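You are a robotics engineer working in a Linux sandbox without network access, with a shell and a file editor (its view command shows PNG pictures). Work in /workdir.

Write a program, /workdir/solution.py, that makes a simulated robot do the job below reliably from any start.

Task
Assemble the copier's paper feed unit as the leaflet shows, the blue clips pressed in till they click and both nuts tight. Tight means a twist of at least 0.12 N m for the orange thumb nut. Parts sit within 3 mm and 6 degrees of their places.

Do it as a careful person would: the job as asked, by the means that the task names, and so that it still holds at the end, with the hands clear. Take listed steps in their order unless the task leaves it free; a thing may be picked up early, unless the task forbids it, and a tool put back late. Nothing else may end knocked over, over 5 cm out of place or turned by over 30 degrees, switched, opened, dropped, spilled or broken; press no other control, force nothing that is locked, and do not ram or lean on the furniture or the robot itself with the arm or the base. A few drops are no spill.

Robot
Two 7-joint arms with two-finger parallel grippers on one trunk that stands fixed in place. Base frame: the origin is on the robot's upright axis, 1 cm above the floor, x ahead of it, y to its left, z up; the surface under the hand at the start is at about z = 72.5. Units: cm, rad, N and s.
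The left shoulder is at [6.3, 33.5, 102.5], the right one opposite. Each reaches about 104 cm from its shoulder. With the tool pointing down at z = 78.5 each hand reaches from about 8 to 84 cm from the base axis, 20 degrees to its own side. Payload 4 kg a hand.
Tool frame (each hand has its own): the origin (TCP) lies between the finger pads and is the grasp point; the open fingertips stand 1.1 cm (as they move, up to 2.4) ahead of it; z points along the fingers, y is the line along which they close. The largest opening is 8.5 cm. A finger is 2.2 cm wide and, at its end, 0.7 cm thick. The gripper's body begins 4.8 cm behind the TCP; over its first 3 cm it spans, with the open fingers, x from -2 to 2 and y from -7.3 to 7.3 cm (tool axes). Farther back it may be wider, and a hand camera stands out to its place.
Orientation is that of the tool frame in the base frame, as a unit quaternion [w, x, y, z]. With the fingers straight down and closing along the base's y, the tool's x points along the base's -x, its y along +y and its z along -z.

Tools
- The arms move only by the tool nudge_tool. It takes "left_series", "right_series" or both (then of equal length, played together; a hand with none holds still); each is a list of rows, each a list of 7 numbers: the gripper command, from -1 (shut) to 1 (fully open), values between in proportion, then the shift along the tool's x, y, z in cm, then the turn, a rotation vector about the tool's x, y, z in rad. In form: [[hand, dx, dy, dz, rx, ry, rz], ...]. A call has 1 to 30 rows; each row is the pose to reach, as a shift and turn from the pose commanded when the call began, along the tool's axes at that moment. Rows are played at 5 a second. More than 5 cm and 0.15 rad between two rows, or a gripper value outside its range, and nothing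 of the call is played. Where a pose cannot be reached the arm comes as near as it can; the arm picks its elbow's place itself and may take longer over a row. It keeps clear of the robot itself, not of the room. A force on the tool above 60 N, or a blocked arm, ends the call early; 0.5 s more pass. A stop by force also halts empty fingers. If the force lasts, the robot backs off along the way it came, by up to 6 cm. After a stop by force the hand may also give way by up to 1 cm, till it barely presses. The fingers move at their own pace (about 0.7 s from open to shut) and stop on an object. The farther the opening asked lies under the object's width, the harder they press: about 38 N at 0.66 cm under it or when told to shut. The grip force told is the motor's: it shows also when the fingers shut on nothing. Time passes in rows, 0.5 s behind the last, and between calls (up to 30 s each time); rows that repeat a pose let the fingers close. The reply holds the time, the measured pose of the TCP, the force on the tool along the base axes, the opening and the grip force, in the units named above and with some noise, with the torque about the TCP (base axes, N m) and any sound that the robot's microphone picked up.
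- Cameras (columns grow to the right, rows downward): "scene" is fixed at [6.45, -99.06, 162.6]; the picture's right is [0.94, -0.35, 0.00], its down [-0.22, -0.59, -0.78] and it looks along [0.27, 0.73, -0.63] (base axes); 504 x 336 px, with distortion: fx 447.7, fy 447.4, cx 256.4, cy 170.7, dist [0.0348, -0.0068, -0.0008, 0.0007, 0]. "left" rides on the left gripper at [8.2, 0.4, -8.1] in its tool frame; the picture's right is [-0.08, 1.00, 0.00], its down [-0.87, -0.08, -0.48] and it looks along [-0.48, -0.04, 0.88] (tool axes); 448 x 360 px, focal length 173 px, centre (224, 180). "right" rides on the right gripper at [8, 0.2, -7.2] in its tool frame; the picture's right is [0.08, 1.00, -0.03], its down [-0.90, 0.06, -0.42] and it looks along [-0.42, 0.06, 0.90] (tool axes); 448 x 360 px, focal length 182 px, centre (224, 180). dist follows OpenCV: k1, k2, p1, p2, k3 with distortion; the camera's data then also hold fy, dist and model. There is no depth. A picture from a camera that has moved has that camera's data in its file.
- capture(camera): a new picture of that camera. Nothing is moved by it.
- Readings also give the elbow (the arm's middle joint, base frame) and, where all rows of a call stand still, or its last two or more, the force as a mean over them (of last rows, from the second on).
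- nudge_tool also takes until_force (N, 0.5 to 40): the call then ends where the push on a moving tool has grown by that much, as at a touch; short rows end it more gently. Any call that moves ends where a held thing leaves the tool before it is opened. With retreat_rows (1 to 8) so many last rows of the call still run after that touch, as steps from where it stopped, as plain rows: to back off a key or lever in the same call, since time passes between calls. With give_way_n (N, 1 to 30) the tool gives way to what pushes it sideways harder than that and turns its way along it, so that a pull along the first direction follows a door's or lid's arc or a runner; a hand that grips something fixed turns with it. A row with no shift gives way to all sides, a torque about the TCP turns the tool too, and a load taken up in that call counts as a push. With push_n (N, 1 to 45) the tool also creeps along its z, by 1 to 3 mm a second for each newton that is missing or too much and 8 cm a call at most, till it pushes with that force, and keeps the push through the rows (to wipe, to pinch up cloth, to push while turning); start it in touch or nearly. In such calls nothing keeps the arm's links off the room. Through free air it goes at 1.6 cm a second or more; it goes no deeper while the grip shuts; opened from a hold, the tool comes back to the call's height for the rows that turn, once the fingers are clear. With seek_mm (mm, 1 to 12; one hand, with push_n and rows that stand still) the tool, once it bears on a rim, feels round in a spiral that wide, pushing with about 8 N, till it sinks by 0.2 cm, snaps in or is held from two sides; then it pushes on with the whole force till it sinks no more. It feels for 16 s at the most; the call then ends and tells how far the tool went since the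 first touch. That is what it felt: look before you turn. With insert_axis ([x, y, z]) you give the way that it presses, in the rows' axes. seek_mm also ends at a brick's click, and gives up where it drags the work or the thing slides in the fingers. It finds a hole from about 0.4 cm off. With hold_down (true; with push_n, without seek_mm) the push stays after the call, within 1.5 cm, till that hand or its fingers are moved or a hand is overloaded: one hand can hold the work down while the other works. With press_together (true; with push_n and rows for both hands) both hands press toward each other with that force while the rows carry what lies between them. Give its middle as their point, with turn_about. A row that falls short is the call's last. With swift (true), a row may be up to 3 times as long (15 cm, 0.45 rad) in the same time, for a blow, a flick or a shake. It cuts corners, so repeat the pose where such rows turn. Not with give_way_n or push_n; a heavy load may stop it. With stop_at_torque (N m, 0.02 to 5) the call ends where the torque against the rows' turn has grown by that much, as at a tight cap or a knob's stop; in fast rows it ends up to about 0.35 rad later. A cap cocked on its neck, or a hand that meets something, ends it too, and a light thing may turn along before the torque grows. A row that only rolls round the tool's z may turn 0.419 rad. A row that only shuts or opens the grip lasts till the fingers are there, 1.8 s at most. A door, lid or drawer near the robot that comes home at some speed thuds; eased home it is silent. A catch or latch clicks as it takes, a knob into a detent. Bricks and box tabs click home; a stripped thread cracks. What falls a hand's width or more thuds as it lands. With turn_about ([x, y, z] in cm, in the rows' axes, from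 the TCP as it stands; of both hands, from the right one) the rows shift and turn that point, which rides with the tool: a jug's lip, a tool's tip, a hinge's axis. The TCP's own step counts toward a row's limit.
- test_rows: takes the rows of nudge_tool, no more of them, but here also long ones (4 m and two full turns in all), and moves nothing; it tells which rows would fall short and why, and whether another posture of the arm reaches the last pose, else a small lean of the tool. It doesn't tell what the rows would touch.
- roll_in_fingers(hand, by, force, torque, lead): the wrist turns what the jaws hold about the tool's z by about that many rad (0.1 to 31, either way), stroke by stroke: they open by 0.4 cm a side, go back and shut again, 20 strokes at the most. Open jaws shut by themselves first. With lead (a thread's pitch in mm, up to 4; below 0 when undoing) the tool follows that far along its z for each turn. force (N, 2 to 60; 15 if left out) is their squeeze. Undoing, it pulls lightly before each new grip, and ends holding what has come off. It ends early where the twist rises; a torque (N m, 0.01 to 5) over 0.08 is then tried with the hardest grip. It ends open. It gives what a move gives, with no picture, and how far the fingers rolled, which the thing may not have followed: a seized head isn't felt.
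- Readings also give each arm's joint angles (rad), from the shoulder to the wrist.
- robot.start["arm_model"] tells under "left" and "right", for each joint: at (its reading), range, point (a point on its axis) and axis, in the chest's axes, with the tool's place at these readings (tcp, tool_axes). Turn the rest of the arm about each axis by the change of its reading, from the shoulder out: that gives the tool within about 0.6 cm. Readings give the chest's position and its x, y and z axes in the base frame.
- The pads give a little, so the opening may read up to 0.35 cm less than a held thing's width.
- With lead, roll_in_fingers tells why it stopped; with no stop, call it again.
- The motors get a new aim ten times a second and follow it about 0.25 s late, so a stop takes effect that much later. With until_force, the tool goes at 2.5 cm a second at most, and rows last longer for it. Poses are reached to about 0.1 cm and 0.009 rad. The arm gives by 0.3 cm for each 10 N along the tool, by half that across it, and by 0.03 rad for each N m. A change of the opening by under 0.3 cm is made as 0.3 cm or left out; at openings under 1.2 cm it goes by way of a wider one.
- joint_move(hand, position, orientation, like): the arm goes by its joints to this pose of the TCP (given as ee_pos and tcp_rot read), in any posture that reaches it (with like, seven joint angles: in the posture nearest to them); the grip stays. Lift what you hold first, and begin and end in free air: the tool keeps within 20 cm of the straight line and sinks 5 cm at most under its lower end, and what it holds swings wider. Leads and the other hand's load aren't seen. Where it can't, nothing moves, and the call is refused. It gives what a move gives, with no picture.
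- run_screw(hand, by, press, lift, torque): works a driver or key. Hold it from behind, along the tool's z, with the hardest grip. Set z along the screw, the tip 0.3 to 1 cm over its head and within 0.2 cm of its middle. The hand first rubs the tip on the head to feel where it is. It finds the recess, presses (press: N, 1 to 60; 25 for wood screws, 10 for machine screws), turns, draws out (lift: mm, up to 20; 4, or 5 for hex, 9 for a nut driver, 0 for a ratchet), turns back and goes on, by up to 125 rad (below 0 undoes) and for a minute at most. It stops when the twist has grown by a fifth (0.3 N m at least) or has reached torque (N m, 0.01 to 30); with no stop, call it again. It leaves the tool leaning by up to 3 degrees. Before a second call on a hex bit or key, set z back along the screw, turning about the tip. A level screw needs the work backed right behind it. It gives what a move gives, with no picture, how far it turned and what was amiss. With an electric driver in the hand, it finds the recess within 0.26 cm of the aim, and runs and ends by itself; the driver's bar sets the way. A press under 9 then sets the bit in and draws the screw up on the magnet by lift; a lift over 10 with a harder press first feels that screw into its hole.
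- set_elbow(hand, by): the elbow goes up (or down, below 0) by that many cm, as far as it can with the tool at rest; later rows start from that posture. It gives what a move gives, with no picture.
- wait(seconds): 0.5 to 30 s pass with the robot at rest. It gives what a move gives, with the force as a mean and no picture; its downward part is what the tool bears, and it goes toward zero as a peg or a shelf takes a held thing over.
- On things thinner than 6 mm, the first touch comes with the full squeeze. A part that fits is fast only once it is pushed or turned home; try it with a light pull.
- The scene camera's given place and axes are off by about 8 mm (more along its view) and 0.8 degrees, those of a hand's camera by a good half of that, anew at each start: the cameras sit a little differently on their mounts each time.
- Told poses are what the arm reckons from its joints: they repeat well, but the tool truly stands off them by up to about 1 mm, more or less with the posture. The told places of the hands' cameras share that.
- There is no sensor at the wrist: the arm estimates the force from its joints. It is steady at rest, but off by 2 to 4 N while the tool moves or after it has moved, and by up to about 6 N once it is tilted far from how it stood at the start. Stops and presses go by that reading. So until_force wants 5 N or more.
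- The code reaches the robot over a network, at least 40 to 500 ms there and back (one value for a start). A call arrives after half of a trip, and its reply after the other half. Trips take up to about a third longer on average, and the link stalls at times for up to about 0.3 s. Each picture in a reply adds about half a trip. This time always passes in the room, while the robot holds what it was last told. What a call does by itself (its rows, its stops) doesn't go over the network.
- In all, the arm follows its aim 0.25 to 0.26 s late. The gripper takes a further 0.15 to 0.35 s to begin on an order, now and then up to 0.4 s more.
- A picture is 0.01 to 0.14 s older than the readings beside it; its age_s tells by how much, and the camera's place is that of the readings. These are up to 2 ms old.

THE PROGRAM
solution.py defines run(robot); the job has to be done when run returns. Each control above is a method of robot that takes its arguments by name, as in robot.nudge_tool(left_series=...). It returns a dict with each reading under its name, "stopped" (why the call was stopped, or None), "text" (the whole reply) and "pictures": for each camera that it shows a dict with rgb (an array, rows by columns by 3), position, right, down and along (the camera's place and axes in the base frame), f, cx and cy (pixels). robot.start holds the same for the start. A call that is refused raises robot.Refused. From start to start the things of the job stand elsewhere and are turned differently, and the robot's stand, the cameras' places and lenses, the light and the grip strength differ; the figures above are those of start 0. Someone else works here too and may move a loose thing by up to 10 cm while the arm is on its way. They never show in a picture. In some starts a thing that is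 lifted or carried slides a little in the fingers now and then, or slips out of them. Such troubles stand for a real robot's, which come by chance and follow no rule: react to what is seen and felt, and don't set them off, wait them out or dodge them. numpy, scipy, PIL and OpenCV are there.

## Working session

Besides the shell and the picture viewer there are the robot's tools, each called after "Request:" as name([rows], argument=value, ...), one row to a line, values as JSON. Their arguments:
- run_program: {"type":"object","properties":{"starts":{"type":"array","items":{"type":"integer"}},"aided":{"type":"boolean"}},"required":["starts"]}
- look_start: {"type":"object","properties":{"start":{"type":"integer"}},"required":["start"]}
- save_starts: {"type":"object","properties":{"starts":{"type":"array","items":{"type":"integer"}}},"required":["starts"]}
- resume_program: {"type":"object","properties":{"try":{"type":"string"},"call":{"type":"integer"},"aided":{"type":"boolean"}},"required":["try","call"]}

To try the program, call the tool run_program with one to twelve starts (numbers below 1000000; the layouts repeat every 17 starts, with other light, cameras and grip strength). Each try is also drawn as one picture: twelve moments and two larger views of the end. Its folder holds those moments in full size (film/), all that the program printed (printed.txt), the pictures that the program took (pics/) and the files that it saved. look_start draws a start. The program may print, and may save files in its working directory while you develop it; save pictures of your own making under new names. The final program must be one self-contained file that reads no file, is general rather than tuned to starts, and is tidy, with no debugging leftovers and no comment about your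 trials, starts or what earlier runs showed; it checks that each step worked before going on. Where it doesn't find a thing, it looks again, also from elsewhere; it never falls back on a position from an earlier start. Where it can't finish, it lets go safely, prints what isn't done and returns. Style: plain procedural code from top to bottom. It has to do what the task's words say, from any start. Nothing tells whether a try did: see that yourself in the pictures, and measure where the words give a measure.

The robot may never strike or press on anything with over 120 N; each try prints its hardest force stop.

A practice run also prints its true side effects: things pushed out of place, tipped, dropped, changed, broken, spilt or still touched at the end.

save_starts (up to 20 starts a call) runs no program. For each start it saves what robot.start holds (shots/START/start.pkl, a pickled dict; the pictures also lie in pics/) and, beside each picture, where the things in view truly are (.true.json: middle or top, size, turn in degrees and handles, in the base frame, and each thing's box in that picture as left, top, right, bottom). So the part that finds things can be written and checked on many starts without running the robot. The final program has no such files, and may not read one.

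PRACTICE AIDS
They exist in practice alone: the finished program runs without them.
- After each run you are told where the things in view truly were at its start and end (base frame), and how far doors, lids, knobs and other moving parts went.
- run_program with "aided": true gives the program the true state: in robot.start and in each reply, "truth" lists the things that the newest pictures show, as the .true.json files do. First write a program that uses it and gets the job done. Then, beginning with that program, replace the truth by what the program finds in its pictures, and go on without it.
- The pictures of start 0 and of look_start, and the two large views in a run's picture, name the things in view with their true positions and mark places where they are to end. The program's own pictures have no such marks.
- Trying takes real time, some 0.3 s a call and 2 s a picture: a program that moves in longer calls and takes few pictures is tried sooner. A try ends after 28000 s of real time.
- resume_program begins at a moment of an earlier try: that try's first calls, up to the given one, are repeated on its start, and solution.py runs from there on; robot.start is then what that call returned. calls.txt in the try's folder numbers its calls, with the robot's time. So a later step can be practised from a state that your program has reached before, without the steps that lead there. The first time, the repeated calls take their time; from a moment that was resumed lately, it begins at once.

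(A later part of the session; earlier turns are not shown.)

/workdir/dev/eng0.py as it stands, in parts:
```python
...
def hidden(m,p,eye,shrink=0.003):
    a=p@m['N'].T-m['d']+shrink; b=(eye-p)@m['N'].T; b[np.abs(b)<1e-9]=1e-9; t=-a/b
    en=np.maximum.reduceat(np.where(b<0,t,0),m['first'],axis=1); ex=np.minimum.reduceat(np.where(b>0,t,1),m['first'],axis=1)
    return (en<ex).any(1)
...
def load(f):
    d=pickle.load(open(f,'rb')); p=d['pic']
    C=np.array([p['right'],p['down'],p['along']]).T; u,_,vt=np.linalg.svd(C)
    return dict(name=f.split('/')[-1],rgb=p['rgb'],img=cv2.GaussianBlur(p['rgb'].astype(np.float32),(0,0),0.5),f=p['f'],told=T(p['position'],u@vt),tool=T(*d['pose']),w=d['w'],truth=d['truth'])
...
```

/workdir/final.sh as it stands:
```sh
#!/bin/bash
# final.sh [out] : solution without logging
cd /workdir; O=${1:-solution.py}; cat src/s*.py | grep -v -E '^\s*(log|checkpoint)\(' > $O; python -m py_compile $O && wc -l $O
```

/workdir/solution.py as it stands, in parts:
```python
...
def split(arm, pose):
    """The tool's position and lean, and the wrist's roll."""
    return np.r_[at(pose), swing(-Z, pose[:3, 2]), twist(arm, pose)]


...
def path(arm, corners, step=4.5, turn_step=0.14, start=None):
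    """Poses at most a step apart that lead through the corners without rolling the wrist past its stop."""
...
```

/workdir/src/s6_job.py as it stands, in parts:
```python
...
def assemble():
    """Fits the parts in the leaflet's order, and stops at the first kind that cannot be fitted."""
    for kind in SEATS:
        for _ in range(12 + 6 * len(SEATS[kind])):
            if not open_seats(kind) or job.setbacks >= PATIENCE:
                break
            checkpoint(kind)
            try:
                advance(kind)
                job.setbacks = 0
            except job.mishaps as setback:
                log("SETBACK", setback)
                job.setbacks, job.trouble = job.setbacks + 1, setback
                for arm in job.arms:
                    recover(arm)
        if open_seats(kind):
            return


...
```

View /workdir/runs/029_start302/film.png

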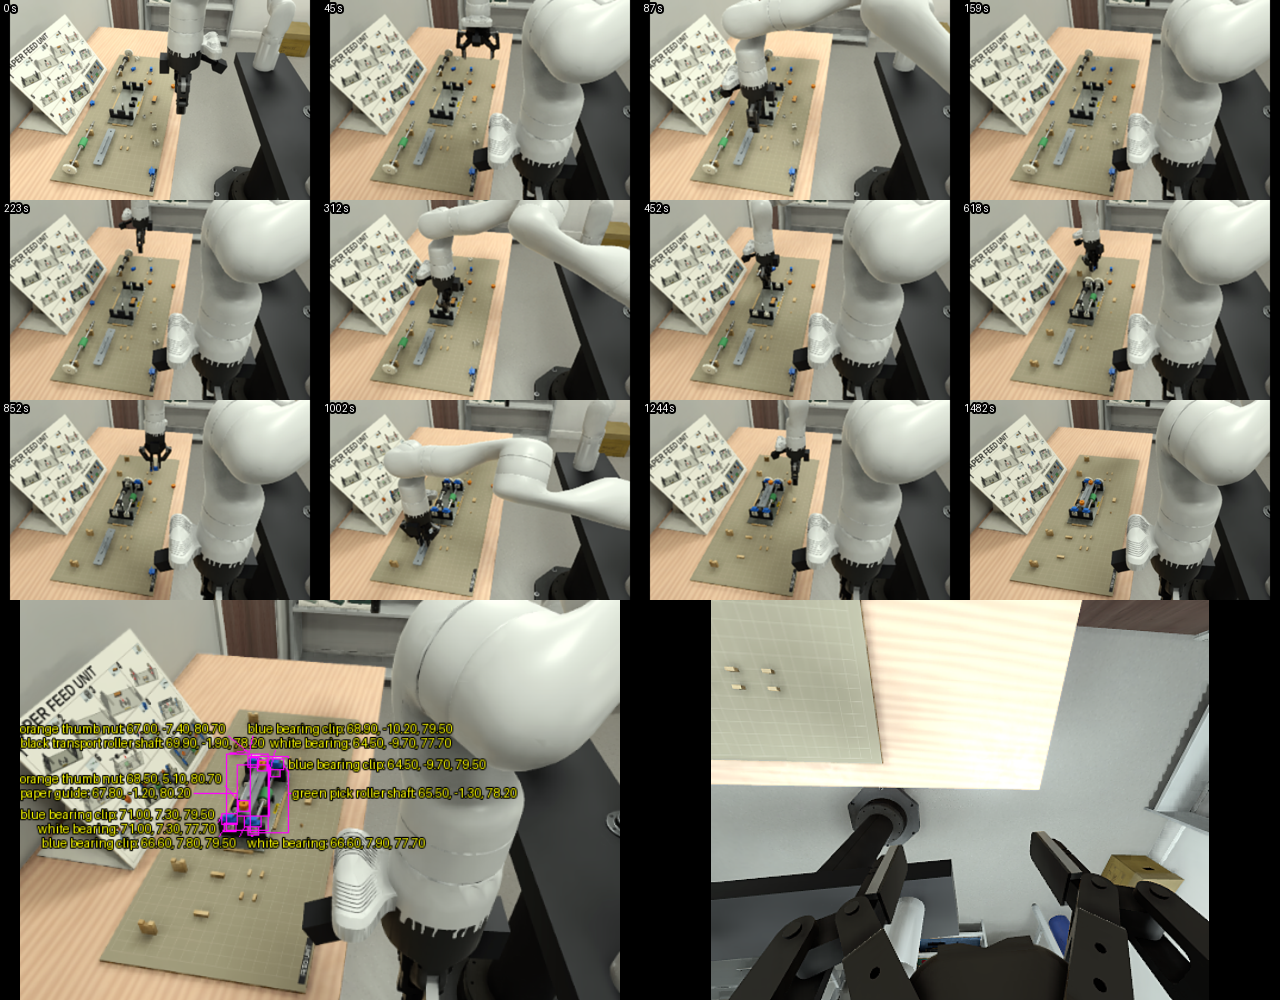

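```bash
cd /workdir && python - <<'E'
import glob
f=glob.glob('src/s6*.py')[0]; s=open(f).read()
old='''                log("SETBACK", setback)
'''
assert s.count(old)==1
s=s.replace(old, old+'''                print(f"Setback: {setback}.")
''')
open(f,'w').write(s)
E
./final.sh; md5sum solution.py; ls runs/029_start302/pics | head -6; ls runs/029_start302/pics | wc -l; cat runs/029_start302/pics/$(ls runs/029_start302/pics | grep json | sed -n 40p) | head -c 700
```

```text
1675 solution.py
1720bb22391747068c6feac50a3278af  solution.py
000_left.json
000_left.png
000_right.json
000_right.png
000_scene.json
000_scene.png
396
{"position": [65.29, 9.0, 90.78], "right": [-0.0285, -0.9992, 0.0303], "down": [-0.9077, 0.0386, 0.4178], "along": [-0.4186, -0.0156, -0.908], "f": 178.1, "cx": 224.0, "cy": 180.0, "age_s": 0.043}
```

```bash
cd /workdir && md5sum solution.py && cat > dev/hidden.py <<'E'
"""hidden.py RUN start:x,y,zmid,yaw ... : crops of the spring/pad seat from the program's own pictures"""
import sys, glob, json, os, numpy as np, cv2
run=sys.argv[1]; rows=[]
for a in sys.argv[2:]:
    s,v=a.split(':'); x,y,z,yaw=map(float,v.split(',')); yaw=np.radians(yaw)
    ey=np.array([-np.sin(yaw),np.cos(yaw),0]); ex=np.array([np.cos(yaw),np.sin(yaw),0])
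    mid=np.array([x,y,z]); seat=mid-2.3*ey-[0,0,1.5]
    items=[]
    for f in sorted(glob.glob(f'/workdir/runs/{run}_start{s}/pics/*_*t.json'), key=lambda f:int(os.path.basename(f).split('_')[0])):
        c=json.load(open(f)); R=np.array([c['right'],c['down'],c['along']]); p=R@(seat-c['position'])
        tcp=np.array(c['position'])+R.T@[0,4.2,10.8]
        low=tcp[2]-z<5.2 and abs((tcp-mid)@ex)<13 and abs((tcp-mid)@ey)<6
        items.append((f,p[:2]/p[2]*c['f']+[c['cx'],c['cy']],p[2],c['f'],low))
    last=[it for it,nx in zip(items,items[1:]) if it[4] and not nx[4]][:8]
    tiles=[]
    for f,uv,d,fo,_ in last:
        im=cv2.imread(f[:-4]+'png'); k=150/(7*fo/max(d,5))
        t=cv2.warpAffine(im,np.array([[k,0,75-k*uv[0]],[0,k,75-k*uv[1]]]),(150,150),flags=cv2.INTER_CUBIC)
        cv2.putText(t,s+':'+os.path.basename(f).split('_')[0],(2,12),0,.4,(0,0,255),1); tiles.append(t)
    rows.append(np.hstack(tiles+[np.zeros((150,150,3),np.uint8)]*(8-len(tiles))))
cv2.imwrite('/workdir/tmp/hidden.png',np.vstack(rows))
E
python dev/hidden.py 029 300:49.3,-3.5,77.1,-90 301:53.9,-1.6,77.4,-93 302:67.6,-1.3,77.8,-96 303:46.6,8.1,77.9,-87 304:44.7,6.6,77.8,-83 305:44.2,-1.7,76.5,-94
```

```text
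1720bb22391747068c6feac50a3278af  solution.py
```

View /workdir/tmp/hidden.png

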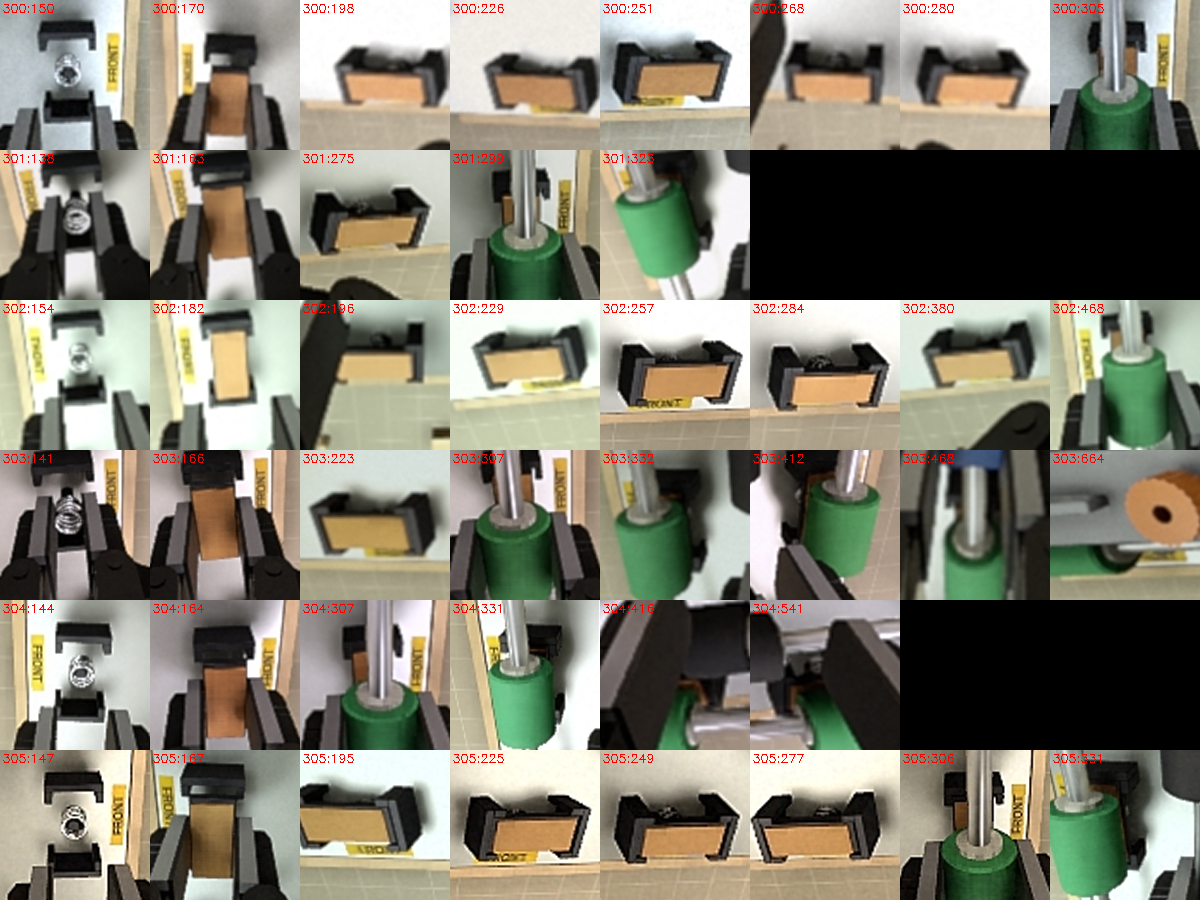

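Request:
run_program(starts=[306,307,308,309,310,311,312,313], aided=false)

```text
start 306: the program ran to its end; ended at 1194 s after 606 calls; force stops 0; side effects: none; picture: runs/030_start306/film.png
truly, at the start (base frame, cm): pad spring middle [42.1, 3.9, 73.7], turned 156.0 degrees; cork separation pad middle [41.3, -5.4, 74.2], turned -84.0 degrees; white bearing middle [34.9, -2.3, 74.0], turned 171.0 degrees; white bearing middle [46.3, 20.3, 74.0], turned -160.0 degrees; white bearing middle [37.6, -9.5, 74.0], turned -149.0 degrees; white bearing middle [38.2, -32.0, 74.0], turned -6.0 degrees; green pick roller shaft middle [57.8, 26.0, 75.8], turned -84.0 degrees; black transport roller shaft middle [63.5, -25.7, 75.8], turned -84.0 degrees; paper guide middle [51.1, 25.0, 74.6], turned -91.0 degrees; blue bearing clip middle [32.9, 12.5, 73.8], turned 41.0 degrees; blue bearing clip middle [33.2, 28.7, 73.8], turned -97.0 degrees; blue bearing clip middle [38.3, 4.0, 73.8], turned 144.0 degrees; blue bearing clip middle [42.2, -34.9, 73.8], turned -105.0 degrees; orange thumb nut middle [58.5, 5.8, 73.8], turned 35.0 degrees; orange thumb nut middle [40.0, -20.9, 73.8], turned -166.0 degrees; feed unit frame middle [51.5, -0.4, 76.4], turned -84.0 degrees
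truly, at the end (base frame, cm): white bearing middle [48.3, 8.5, 76.3], turned 96.0 degrees; white bearing middle [54.8, -9.3, 76.3], turned -84.0 degrees; green pick roller shaft middle [49.3, -1.0, 76.8], turned -84.0 degrees; black transport roller shaft middle [53.9, -0.6, 76.8], turned -84.0 degrees; paper guide middle [51.6, -0.4, 78.9], turned -84.0 degrees; blue bearing clip middle [50.2, -9.8, 78.2], turned 96.0 degrees; blue bearing clip middle [52.9, 9.0, 78.2], turned 96.0 degrees; blue bearing clip middle [48.3, 8.5, 78.2], turned 96.0 degrees; blue bearing clip middle [54.8, -9.3, 78.2], turned 96.0 degrees; orange thumb nut middle [50.9, 6.2, 79.5], turned -79.0 degrees; orange thumb nut middle [52.3, -7.0, 79.5], turned 83.0 degrees
The feed unit is assembled.

start 307: the program ran to its end; ended at 1426 s after 730 calls; force stops 0; side effects: none; picture: runs/030_start307/film.png
truly, at the start (base frame, cm): pad spring middle [36.5, -17.2, 74.8], turned 130.0 degrees; cork separation pad middle [35.3, -12.2, 75.2], turned -88.0 degrees; white bearing middle [32.6, -19.0, 75.1], turned -55.0 degrees; white bearing middle [56.7, 1.0, 75.1], turned -129.0 degrees; white bearing middle [28.9, -4.4, 75.1], turned 69.0 degrees; white bearing middle [57.2, -13.5, 75.1], turned -85.0 degrees; green pick roller shaft middle [53.8, 17.4, 76.9], turned 92.0 degrees; black transport roller shaft middle [55.6, -33.8, 76.9], turned -88.0 degrees; paper guide middle [47.9, 14.2, 75.6], turned 83.0 degrees; blue bearing clip middle [26.8, -17.5, 74.3], turned -9.0 degrees; blue bearing clip middle [26.3, 21.7, 74.7], turned 166.0 degrees; blue bearing clip middle [33.5, -38.7, 74.9], turned -52.0 degrees; blue bearing clip middle [30.7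, -28.9, 74.9], turned 19.0 degrees; orange thumb nut middle [27.1, -11.9, 74.3], turned -64.0 degrees; orange thumb nut middle [50.7, -36.7, 74.9], turned -13.0 degrees; feed unit frame middle [45.6, -8.1, 77.4], turned -88.0 degrees
truly, at the end (base frame, cm): cork separation pad middle [43.4, -8.1, 76.2], turned -88.0 degrees; white bearing middle [43.1, 1.0, 77.3], turned 91.0 degrees; green pick roller shaft middle [43.4, -8.5, 77.8], turned -88.0 degrees; black transport roller shaft middle [48.0, -8.4, 77.8], turned -88.0 degrees; paper guide middle [45.7, -8.1, 79.9], turned 92.0 degrees; blue bearing clip middle [47.7, 1.1, 79.2], turned -88.0 degrees; blue bearing clip middle [43.1, 0.9, 79.2], turned 92.0 degrees; blue bearing clip middle [48.2, -17.1, 79.2], turned 91.0 degrees; blue bearing clip middle [43.6, -17.2, 79.2], turned 92.0 degrees; orange thumb nut middle [45.9, -14.6, 80.4], turned -68.0 degrees; orange thumb nut middle [45.5, -1.6, 80.4], turned -35.0 degrees
Setback: the green shaft did not go in.
Setback: the clip has moved.
Setback: the clip is not where it was.
The feed unit is assembled.

start 308: the program ran to its end; ended at 1165 s after 594 calls; force stops 0; side effects: none; picture: runs/030_start308/film.png
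truly, at the start (base frame, cm): pad spring middle [39.8, -10.5, 74.3], turned 87.0 degrees; cork separation pad middle [39.2, -4.2, 74.8], turned -90.0 degrees; white bearing middle [62.8, 8.3, 74.6], turned -97.0 degrees; white bearing middle [30.9, 13.5, 74.4], turned 45.0 degrees; white bearing middle [35.6, -29.5, 74.6], turned -58.0 degrees; white bearing middle [40.2, -17.6, 74.6], turned -128.0 degrees; green pick roller shaft middle [59.1, 25.9, 76.5], turned 90.0 degrees; black transport roller shaft middle [59.6, -27.0, 76.5], turned -90.0 degrees; paper guide middle [51.1, 26.2, 75.2], turned 109.0 degrees; blue bearing clip middle [45.6, 15.9, 74.4], turned -143.0 degrees; blue bearing clip middle [36.3, 26.1, 74.4], turned -43.0 degrees; blue bearing clip middle [31.7, 10.7, 74.4], turned 78.0 degrees; blue bearing clip middle [32.0, -11.9, 74.4], turned -99.0 degrees; orange thumb nut middle [33.6, -14.8, 74.5], turned 77.0 degrees; orange thumb nut middle [52.0, -22.3, 74.5], turned -70.0 degrees; feed unit frame middle [50.0, -0.2, 77.1], turned -90.0 degrees
truly, at the end (base frame, cm): white bearing middle [47.5, 9.0, 77.0], turned -89.0 degrees; green pick roller shaft middle [47.7, -0.9, 77.5], turned -89.0 degrees; black transport roller shaft middle [52.4, -0.8, 77.5], turned -89.0 degrees; paper guide middle [50.1, -0.3, 79.7], turned 91.0 degrees; blue bearing clip middle [47.8, -9.7, 78.9], turned 91.0 degrees; blue bearing clip middle [52.2, 9.1, 78.9], turned 91.0 degrees; blue bearing clip middle [47.5, 9.0, 78.9], turned 91.0 degrees; blue bearing clip middle [52.5, -9.6, 78.9], turned 91.0 degrees; orange thumb nut middle [50.1, -7.0, 80.2], turned 82.0 degrees; orange thumb nut middle [49.9, 6.4, 80.2], turned -98.0 degrees
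The feed unit is assembled.

start 309: the program ran to its end; ended at 1250 s after 631 calls; force stops 0; side effects: none; picture: runs/030_start309/film.png
truly, at the start (base frame, cm): pad spring middle [49.1, -12.6, 75.4], turned 28.0 degrees; cork separation pad middle [48.9, -6.8, 75.8], turned -92.0 degrees; white bearing middle [41.0, 22.2, 75.1], turned 0.0 degrees; white bearing middle [45.4, 26.1, 75.7], turned -43.0 degrees; white bearing middle [61.6, -39.3, 75.7], turned 108.0 degrees; white bearing middle [72.8, -15.9, 75.6], turned 39.0 degrees; green pick roller shaft middle [69.7, 22.2, 77.5], turned -92.0 degrees; black transport roller shaft middle [68.1, -30.0, 77.5], turned -92.0 degrees; paper guide middle [62.4, 20.6, 76.2], turned -92.0 degrees; blue bearing clip middle [42.0, -16.3, 75.4], turned -94.0 degrees; blue bearing clip middle [47.3, 11.1, 75.4], turned -66.0 degrees; blue bearing clip middle [45.1, -0.9, 75.4], turned -127.0 degrees; blue bearing clip middle [40.0, -25.6, 74.9], turned 179.0 degrees; orange thumb nut middle [72.3, -5.0, 75.5], turned -132.0 degrees; orange thumb nut middle [51.6, -26.0, 75.5], turned -49.0 degrees; feed unit frame middle [59.7, -3.2, 78.0], turned -92.0 degrees
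truly, at the end (base frame, cm): white bearing middle [57.4, 6.1, 78.0], turned -91.0 degrees; white bearing middle [61.8, -12.5, 78.0], turned 89.0 degrees; green pick roller shaft middle [57.3, -3.6, 78.5], turned -91.0 degrees; black transport roller shaft middle [61.9, -3.7, 78.5], turned -91.0 degrees; paper guide middle [59.7, -3.2, 80.6], turned -91.0 degrees; blue bearing clip middle [57.4, 6.1, 79.9], turned -91.0 degrees; blue bearing clip middle [61.7, -12.5, 79.9], turned 89.0 degrees; blue bearing clip middle [57.1, -12.4, 79.9], turned -91.0 degrees; blue bearing clip middle [62.1, 6.0, 79.9], turned -91.0 degrees; orange thumb nut middle [59.7, 3.4, 81.2], turned -127.0 degrees; orange thumb nut middle [59.5, -9.8, 81.2], turned -50.0 degrees
The feed unit is assembled.

start 310: the program ran to its end; ended at 1404 s after 648 calls; force stops 0; side effects: none; picture: runs/030_start310/film.png
truly, at the start (base frame, cm): pad spring middle [43.9, -1.6, 75.2], turned 122.0 degrees; cork separation pad middle [40.9, -7.2, 75.7], turned -85.0 degrees; white bearing middle [34.5, 0.1, 75.5], turned 95.0 degrees; white bearing middle [32.8, 26.7, 75.5], turned 139.0 degrees; white bearing middle [35.4, -3.9, 75.5], turned 146.0 degrees; white bearing middle [35.3, -10.4, 75.5], turned -15.0 degrees; green pick roller shaft middle [57.8, 22.8, 77.3], turned 95.0 degrees; black transport roller shaft middle [61.9, -27.5, 77.3], turned -85.0 degrees; paper guide middle [50.9, 20.5, 76.0], turned -85.0 degrees; blue bearing clip middle [64.8, -10.8, 75.3], turned 121.0 degrees; blue bearing clip middle [41.8, 10.9, 75.3], turned 12.0 degrees; blue bearing clip middle [57.8, 3.1, 75.3], turned 159.0 degrees; blue bearing clip middle [62.3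, 2.6, 75.3], turned -157.0 degrees; orange thumb nut middle [49.5, -22.9, 75.3], turned -50.0 degrees; orange thumb nut middle [59.6, -14.8, 75.3], turned 81.0 degrees; feed unit frame middle [50.9, -2.6, 77.8], turned -85.0 degrees
truly, at the end (base frame, cm): white bearing middle [48.0, 5.9, 77.7], turned 94.0 degrees; green pick roller shaft middle [48.8, -3.4, 78.2], turned -86.0 degrees; black transport roller shaft middle [53.2, -3.1, 78.2], turned -85.0 degrees; paper guide middle [51.0, -2.8, 80.3], turned -86.0 degrees; blue bearing clip middle [48.0, 5.9, 79.6], turned -85.0 degrees; blue bearing clip middle [54.0, -11.5, 79.6], turned -85.0 degrees; blue bearing clip middle [52.5, 6.3, 79.6], turned 95.0 degrees; blue bearing clip middle [49.5, -11.9, 79.6], turned 95.0 degrees; orange thumb nut middle [51.5, -9.2, 80.8], turned -44.0 degrees; orange thumb nut middle [50.5, 3.6, 80.8], turned 68.0 degrees
The feed unit is assembled.

start 311: the program ran to its end; ended at 1403 s after 671 calls; force stops 0; side effects: none; picture: runs/030_start311/film.png
truly, at the start (base frame, cm): pad spring middle [37.2, 17.1, 75.1], turned 10.0 degrees; cork separation pad middle [35.7, 6.8, 75.6], turned -88.0 degrees; white bearing middle [55.1, 19.1, 75.4], turned -178.0 degrees; white bearing middle [31.8, 3.6, 75.4], turned 140.0 degrees; white bearing middle [32.0, -16.6, 75.4], turned -78.0 degrees; white bearing middle [54.8, 8.1, 75.4], turned -123.0 degrees; green pick roller shaft middle [54.4, 36.6, 77.2], turned 92.0 degrees; black transport roller shaft middle [56.0, -15.0, 77.2], turned -88.0 degrees; paper guide middle [45.1, 33.4, 75.6], turned 80.0 degrees; blue bearing clip middle [25.6, 31.1, 74.8], turned -126.0 degrees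; blue bearing clip middle [31.0, 27.5, 75.2], turned 85.0 degrees; blue bearing clip middle [30.1, 18.2, 75.2], turned 164.0 degrees; blue bearing clip middle [38.7, 0.2, 75.2], turned -91.0 degrees; orange thumb nut middle [48.7, -22.6, 75.2], turned -165.0 degrees; orange thumb nut middle [38.2, -9.1, 75.2], turned -7.0 degrees; feed unit frame middle [46.1, 11.0, 77.7], turned -88.0 degrees
truly, at the end (base frame, cm): cork separation pad middle [43.8, 10.9, 76.5], turned -88.0 degrees; white bearing middle [43.5, 20.0, 77.7], turned -88.0 degrees; white bearing middle [48.8, 1.9, 77.7], turned -88.0 degrees; green pick roller shaft middle [43.8, 10.3, 78.1], turned -88.0 degrees; black transport roller shaft middle [48.4, 10.6, 78.1], turned -88.0 degrees; paper guide middle [46.2, 10.9, 80.3], turned 92.0 degrees; blue bearing clip middle [48.8, 1.9, 79.5], turned -88.0 degrees; blue bearing clip middle [44.2, 1.7, 79.5], turned 91.0 degrees; blue bearing clip middle [43.5, 20.0, 79.5], turned 92.0 degrees; blue bearing clip middle [48.1, 20.1, 79.5], turned 92.0 degrees; orange thumb nut middle [46.4, 4.4, 80.8], turned 129.0 degrees; orange thumb nut middle [45.9, 17.5, 80.8], turned -60.0 degrees
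Setback: the green shaft did not go in.
The feed unit is assembled.

start 312: the program ran to its end; ended at 1336 s after 654 calls; force stops 0; side effects: none; picture: runs/030_start312/film.png
truly, at the start (base frame, cm): pad spring middle [43.9, -6.6, 75.1], turned 97.0 degrees; cork separation pad middle [44.5, -15.1, 75.6], turned -96.0 degrees; white bearing middle [35.5, -10.7, 74.8], turned 73.0 degrees; white bearing middle [76.1, 13.6, 74.8], turned 169.0 degrees; white bearing middle [37.0, -34.0, 75.4], turned -94.0 degrees; white bearing middle [43.4, -25.6, 75.4], turned 69.0 degrees; green pick roller shaft middle [68.0, 12.6, 77.3], turned 84.0 degrees; black transport roller shaft middle [62.2, -40.3, 77.3], turned -96.0 degrees; paper guide middle [60.7, 10.1, 76.0], turned 99.0 degrees; blue bearing clip middle [68.6, -4.6, 75.2], turned 96.0 degrees; blue bearing clip middle [72.4, 4.6, 75.2], turned -169.0 degrees; blue bearing clip middle [68.6, -17.8, 75.2], turned 128.0 degrees; blue bearing clip middle [41.3, -12.8, 75.2], turned 21.0 degrees; orange thumb nut middle [37.7, -29.3, 75.2], turned 37.0 degrees; orange thumb nut middle [67.1, -23.5, 75.2], turned -159.0 degrees; feed unit frame middle [55.8, -12.4, 77.8], turned -96.0 degrees
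truly, at the end (base frame, cm): white bearing middle [54.5, -2.8, 77.8], turned 84.0 degrees; green pick roller shaft middle [53.4, -12.6, 78.3], turned -96.0 degrees; black transport roller shaft middle [58.2, -13.1, 78.3], turned -96.0 degrees; paper guide middle [55.8, -12.4, 80.4], turned 83.0 degrees; blue bearing clip middle [54.5, -2.8, 79.7], turned 84.0 degrees; blue bearing clip middle [52.4, -21.5, 79.7], turned -97.0 degrees; blue bearing clip middle [57.1, -22.0, 79.7], turned -96.0 degrees; orange thumb nut middle [55.1, -19.1, 81.0], turned 155.0 degrees; orange thumb nut middle [56.6, -5.7, 81.0], turned -45.0 degrees
The feed unit is assembled.

start 313: the program ran to its end; ended at 1524 s after 756 calls; force stops 0; side effects: none; picture: runs/030_start313/film.png
truly, at the start (base frame, cm): pad spring middle [37.2, -6.5, 75.1], turned 131.0 degrees; cork separation pad middle [38.1, -0.7, 75.6], turned -95.0 degrees; white bearing middle [31.8, 27.2, 74.9], turned -149.0 degrees; white bearing middle [30.4, 16.8, 74.9], turned 6.0 degrees; white bearing middle [33.0, -16.8, 75.4], turned -120.0 degrees; white bearing middle [47.0, -31.8, 75.4], turned -43.0 degrees; green pick roller shaft middle [59.4, 25.8, 77.2], turned -95.0 degrees; black transport roller shaft middle [55.2, -23.8, 77.2], turned -95.0 degrees; paper guide middle [52.4, 24.7, 76.0], turned -95.0 degrees; blue bearing clip middle [67.7, 29.1, 74.7], turned -6.0 degrees; blue bearing clip middle [56.7, 3.7, 75.2], turned -35.0 degrees; blue bearing clip middle [47.7, 17.9, 75.2], turned -57.0 degrees; blue bearing clip middle [33.0, 12.7, 75.2], turned -170.0 degrees; orange thumb nut middle [55.6, -0.1, 75.3], turned 37.0 degrees; orange thumb nut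 middle [58.0, -12.0, 75.3], turned 112.0 degrees; feed unit frame middle [48.6, 2.2, 77.7], turned -95.0 degrees
truly, at the end (base frame, cm): cork separation pad middle [46.4, 2.3, 76.5], turned -95.0 degrees; white bearing middle [47.2, 11.1, 77.6], turned -95.0 degrees; white bearing middle [51.6, 10.8, 77.6], turned 85.0 degrees; white bearing middle [50.1, -6.9, 77.6], turned -93.0 degrees; green pick roller shaft middle [46.4, 2.0, 78.1], turned -95.0 degrees; black transport roller shaft middle [50.9, 1.5, 78.1], turned -95.0 degrees; paper guide middle [48.6, 2.1, 80.2], turned -95.0 degrees; blue bearing clip middle [51.6, 10.7, 79.5], turned -95.0 degrees; blue bearing clip middle [45.7, -6.5, 79.5], turned 85.0 degrees; blue bearing clip middle [47.1, 11.1, 79.5], turned 86.0 degrees; blue bearing clip middle [50.2, -6.9, 79.5], turned 84.0 degrees; orange thumb nut middle [48.1, -4.2, 80.7], turned -35.0 degrees; orange thumb nut middle [49.1, 8.4, 80.7], turned 5.0 degrees
Setback: the black shaft did not go in.
Setback: the clip slipped.
Setback: the clip has moved.
Setback: the clip is not where it was.
The feed unit is assembled.
```

```bash
cd /workdir && cp solution.py tmp/solution_030.py && python - <<'E'
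import cv2, glob, os, numpy as np
a=cv2.imread('runs/030_start312/film.png')
f=sorted(glob.glob('runs/030_start312/film/*'))[-1]; b=cv2.imread(f); print(f,b.shape)
ps=sorted(glob.glob('runs/030_start312/pics/*t.png'), key=lambda f:int(os.path.basename(f).split('_')[0]))
print([os.path.basename(p) for p in ps[-12:]])
ims=[cv2.imread(p) for p in (ps[-11],ps[-7],ps[-2])]
top=cv2.resize(b,(1344,int(b.shape[0]*1344/b.shape[1])),interpolation=cv2.INTER_CUBIC)[200:700]
cv2.imwrite('tmp/a.png',np.vstack([top,np.hstack(ims)]))
E
grep -h "SETBACK" runs/02[78]_*/log.txt | sed 's/.*SETBACK//' | sort | uniq -c | sort -rn
```

```text
runs/030_start312/film/11_1336s.png (400, 640, 3)
['627_left.png', '632_left.png', '636_right.png', '639_right.png', '642_right.png', '648_right.png', '650_right.png', '674_right.png', '677_right.png', '680_right.png', '686_right.png', '688_right.png']
      6  the clip has moved
      5  the fingers missed the clip
      4  the clip slipped
      3  the bearing is not where it was
      3  the bearing did not go in
      3  no clip is to be seen
      2  the fingers missed the spring
      2  the bearing slipped
      1  the spring slipped
      1  the pad slipped
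      1  the guide slipped
      1  the frame has moved
      1  the clip is not where it was
```

View /workdir/tmp/a.png

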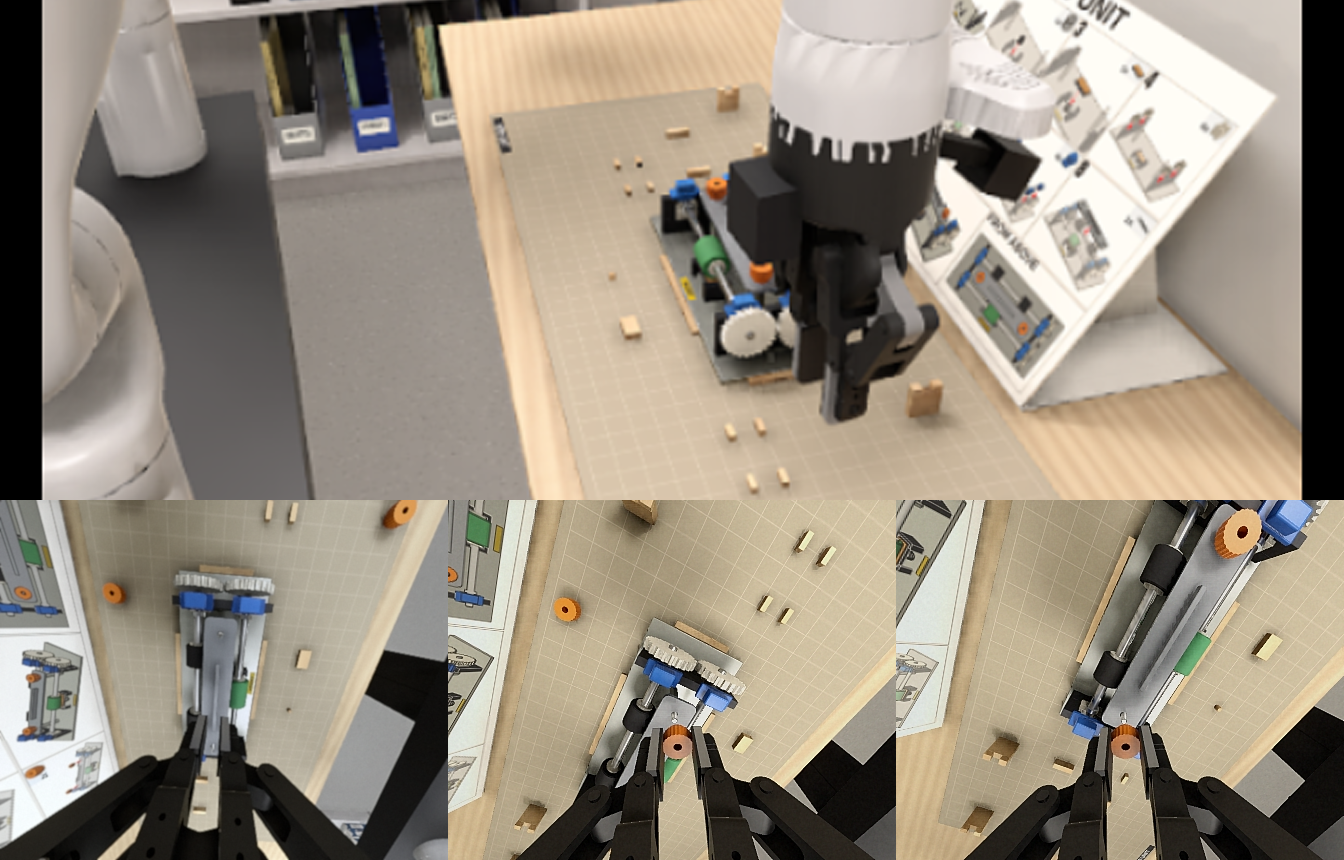

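```bash
cd /workdir && cat > dev/seq.py <<'E'
"""seq.py RUN_START x,y,z,yaw [from to] : list the pictures with the camera's place in frame axes"""
import sys, glob, json, os, numpy as np
run,s=sys.argv[1].split('_'); x,y,z,yaw=map(float,sys.argv[2].split(',')); yaw=np.radians(yaw)
lo,hi=(int(a) for a in sys.argv[3:5])
ey=np.array([-np.sin(yaw),np.cos(yaw),0]); ex=np.array([np.cos(yaw),np.sin(yaw),0]); mid=np.array([x,y,z-3.25])
out=[]
for f in sorted(glob.glob(f'/workdir/runs/{run}_start{s}/pics/*_*t.json'), key=lambda f:int(os.path.basename(f).split('_')[0])):
    n=int(os.path.basename(f).split('_')[0])
    if lo<=n<=hi:
        c=json.load(open(f)); R=np.array([c['right'],c['down'],c['along']]); t=np.array(c['position'])+R.T@[0,3.8,10.6]-mid
        out.append(f"{n}{os.path.basename(f).split('_')[1][0]}({t@ex:.0f},{t@ey:.0f},{t[2]:.1f})")
print(' '.join(out))
E
python dev/seq.py 030_307 45.6,-8.1,77.4,-88 270 440; python dev/seq.py 030_311 46.1,11,77.7,-88 270 440; python dev/seq.py 030_313 48.6,2.2,77.7,-95 270 440
```

```text
271r(9,-3,9.3) 273r(9,-3,8.3) 281r(9,-3,10.5) 286l(-19,6,12.0) 289l(-29,6,11.9) 292l(-26,9,9.5) 300l(1,-2,7.9) 302l(1,-3,6.8) 317l(1,-3,7.8) 320l(1,-3,6.9) 337l(-26,9,5.9) 347l(-19,6,12.3) 350l(-30,6,12.3) 353l(-26,9,9.6) 361l(1,-3,7.9) 363l(1,-2,6.9) 368l(1,-2,10.5) 372r(30,6,13.1) 375r(20,6,13.0) 379r(27,9,9.4) 385r(2,2,7.8) 387r(2,2,6.7) 392r(2,2,10.1) 397r(5,-23,7.8) 400r(5,-14,7.9) 403r(9,-18,7.5) 409r(10,-14,4.6) 417r(14,-18,8.4) 420r(5,-17,8.5) 423r(6,-11,7.2) 430r(-1,11,4.2) 438r(-0,7,8.5)
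272r(-10,-2,8.6) 274r(-10,-2,7.6) 284r(-10,-2,9.4) 288l(-20,7,12.5) 291l(-30,7,12.5) 294l(-25,9,9.4) 302l(0,-2,7.9) 304l(0,-2,6.9) 317l(0,-2,7.8) 320l(0,-2,6.9) 337l(-25,9,5.7) 346l(-20,7,12.7) 349l(-30,7,12.6) 352l(-25,9,9.5) 360l(0,-2,7.9) 362l(0,-2,6.9) 370l(0,-2,10.4) 374r(30,7,12.3) 378r(20,7,12.3) 381r(26,8,8.8) 387r(1,1,7.2) 389r(1,1,6.2) 395r(1,1,9.4) 399l(-4,-19,7.7) 402l(-12,-19,7.8) 405l(-8,-16,7.8) 411l(10,-14,4.2) 419l(14,-17,7.8) 422l(6,-17,7.8) 425l(5,-11,5.6) 433l(8,-13,4.5) 440l(14,-17,8.1)
274r(9,2,9.2) 276r(10,2,8.3) 282r(10,2,10.5) 286l(-20,6,12.5) 289l(-30,5,12.6) 292l(-25,9,10.5) 299l(-0,-1,8.7) 301l(-0,-1,7.6) 313l(0,-1,11.4) 317r(30,6,12.4) 320r(20,5,12.5) 324r(26,10,9.6) 330r(1,3,7.8) 332r(1,3,6.9) 347r(1,3,7.8) 349r(1,3,6.9) 366r(26,10,6.1) 375r(30,6,13.0) 378r(20,5,13.0) 381r(26,10,9.6) 388r(1,3,7.9) 390r(1,3,7.0) 395r(1,3,10.5) 399l(-11,-6,8.0) 402l(-20,-7,7.9) 406l(-17,-2,8.7) 412l(-10,-11,5.2) 419l(-7,-14,7.9) 422l(-15,-15,7.9) 426l(-16,-8,7.7) 433l(-15,-9,4.3)
```

```bash
cd /workdir && python - <<'E'
import cv2, glob, numpy as np
def g(s,n): return cv2.imread(glob.glob(f'runs/030_start{s}/pics/{n}_*t.png')[0])
def c(s,n):
    t=cv2.resize(g(s,n)[20:300,124:324],None,fx=1.6,fy=1.6,interpolation=cv2.INTER_CUBIC); cv2.putText(t,f'{s}:{n}',(2,14),0,.5,(0,0,255),1); return t
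cv2.imwrite('tmp/a.png',np.vstack([np.hstack([c(s,n) for n in ns]) for s,ns in ((307,(292,302,320,363)),(311,(294,304,320,362)),(313,(324,332,349,390)))]))
E
```

```text
(no output)
```

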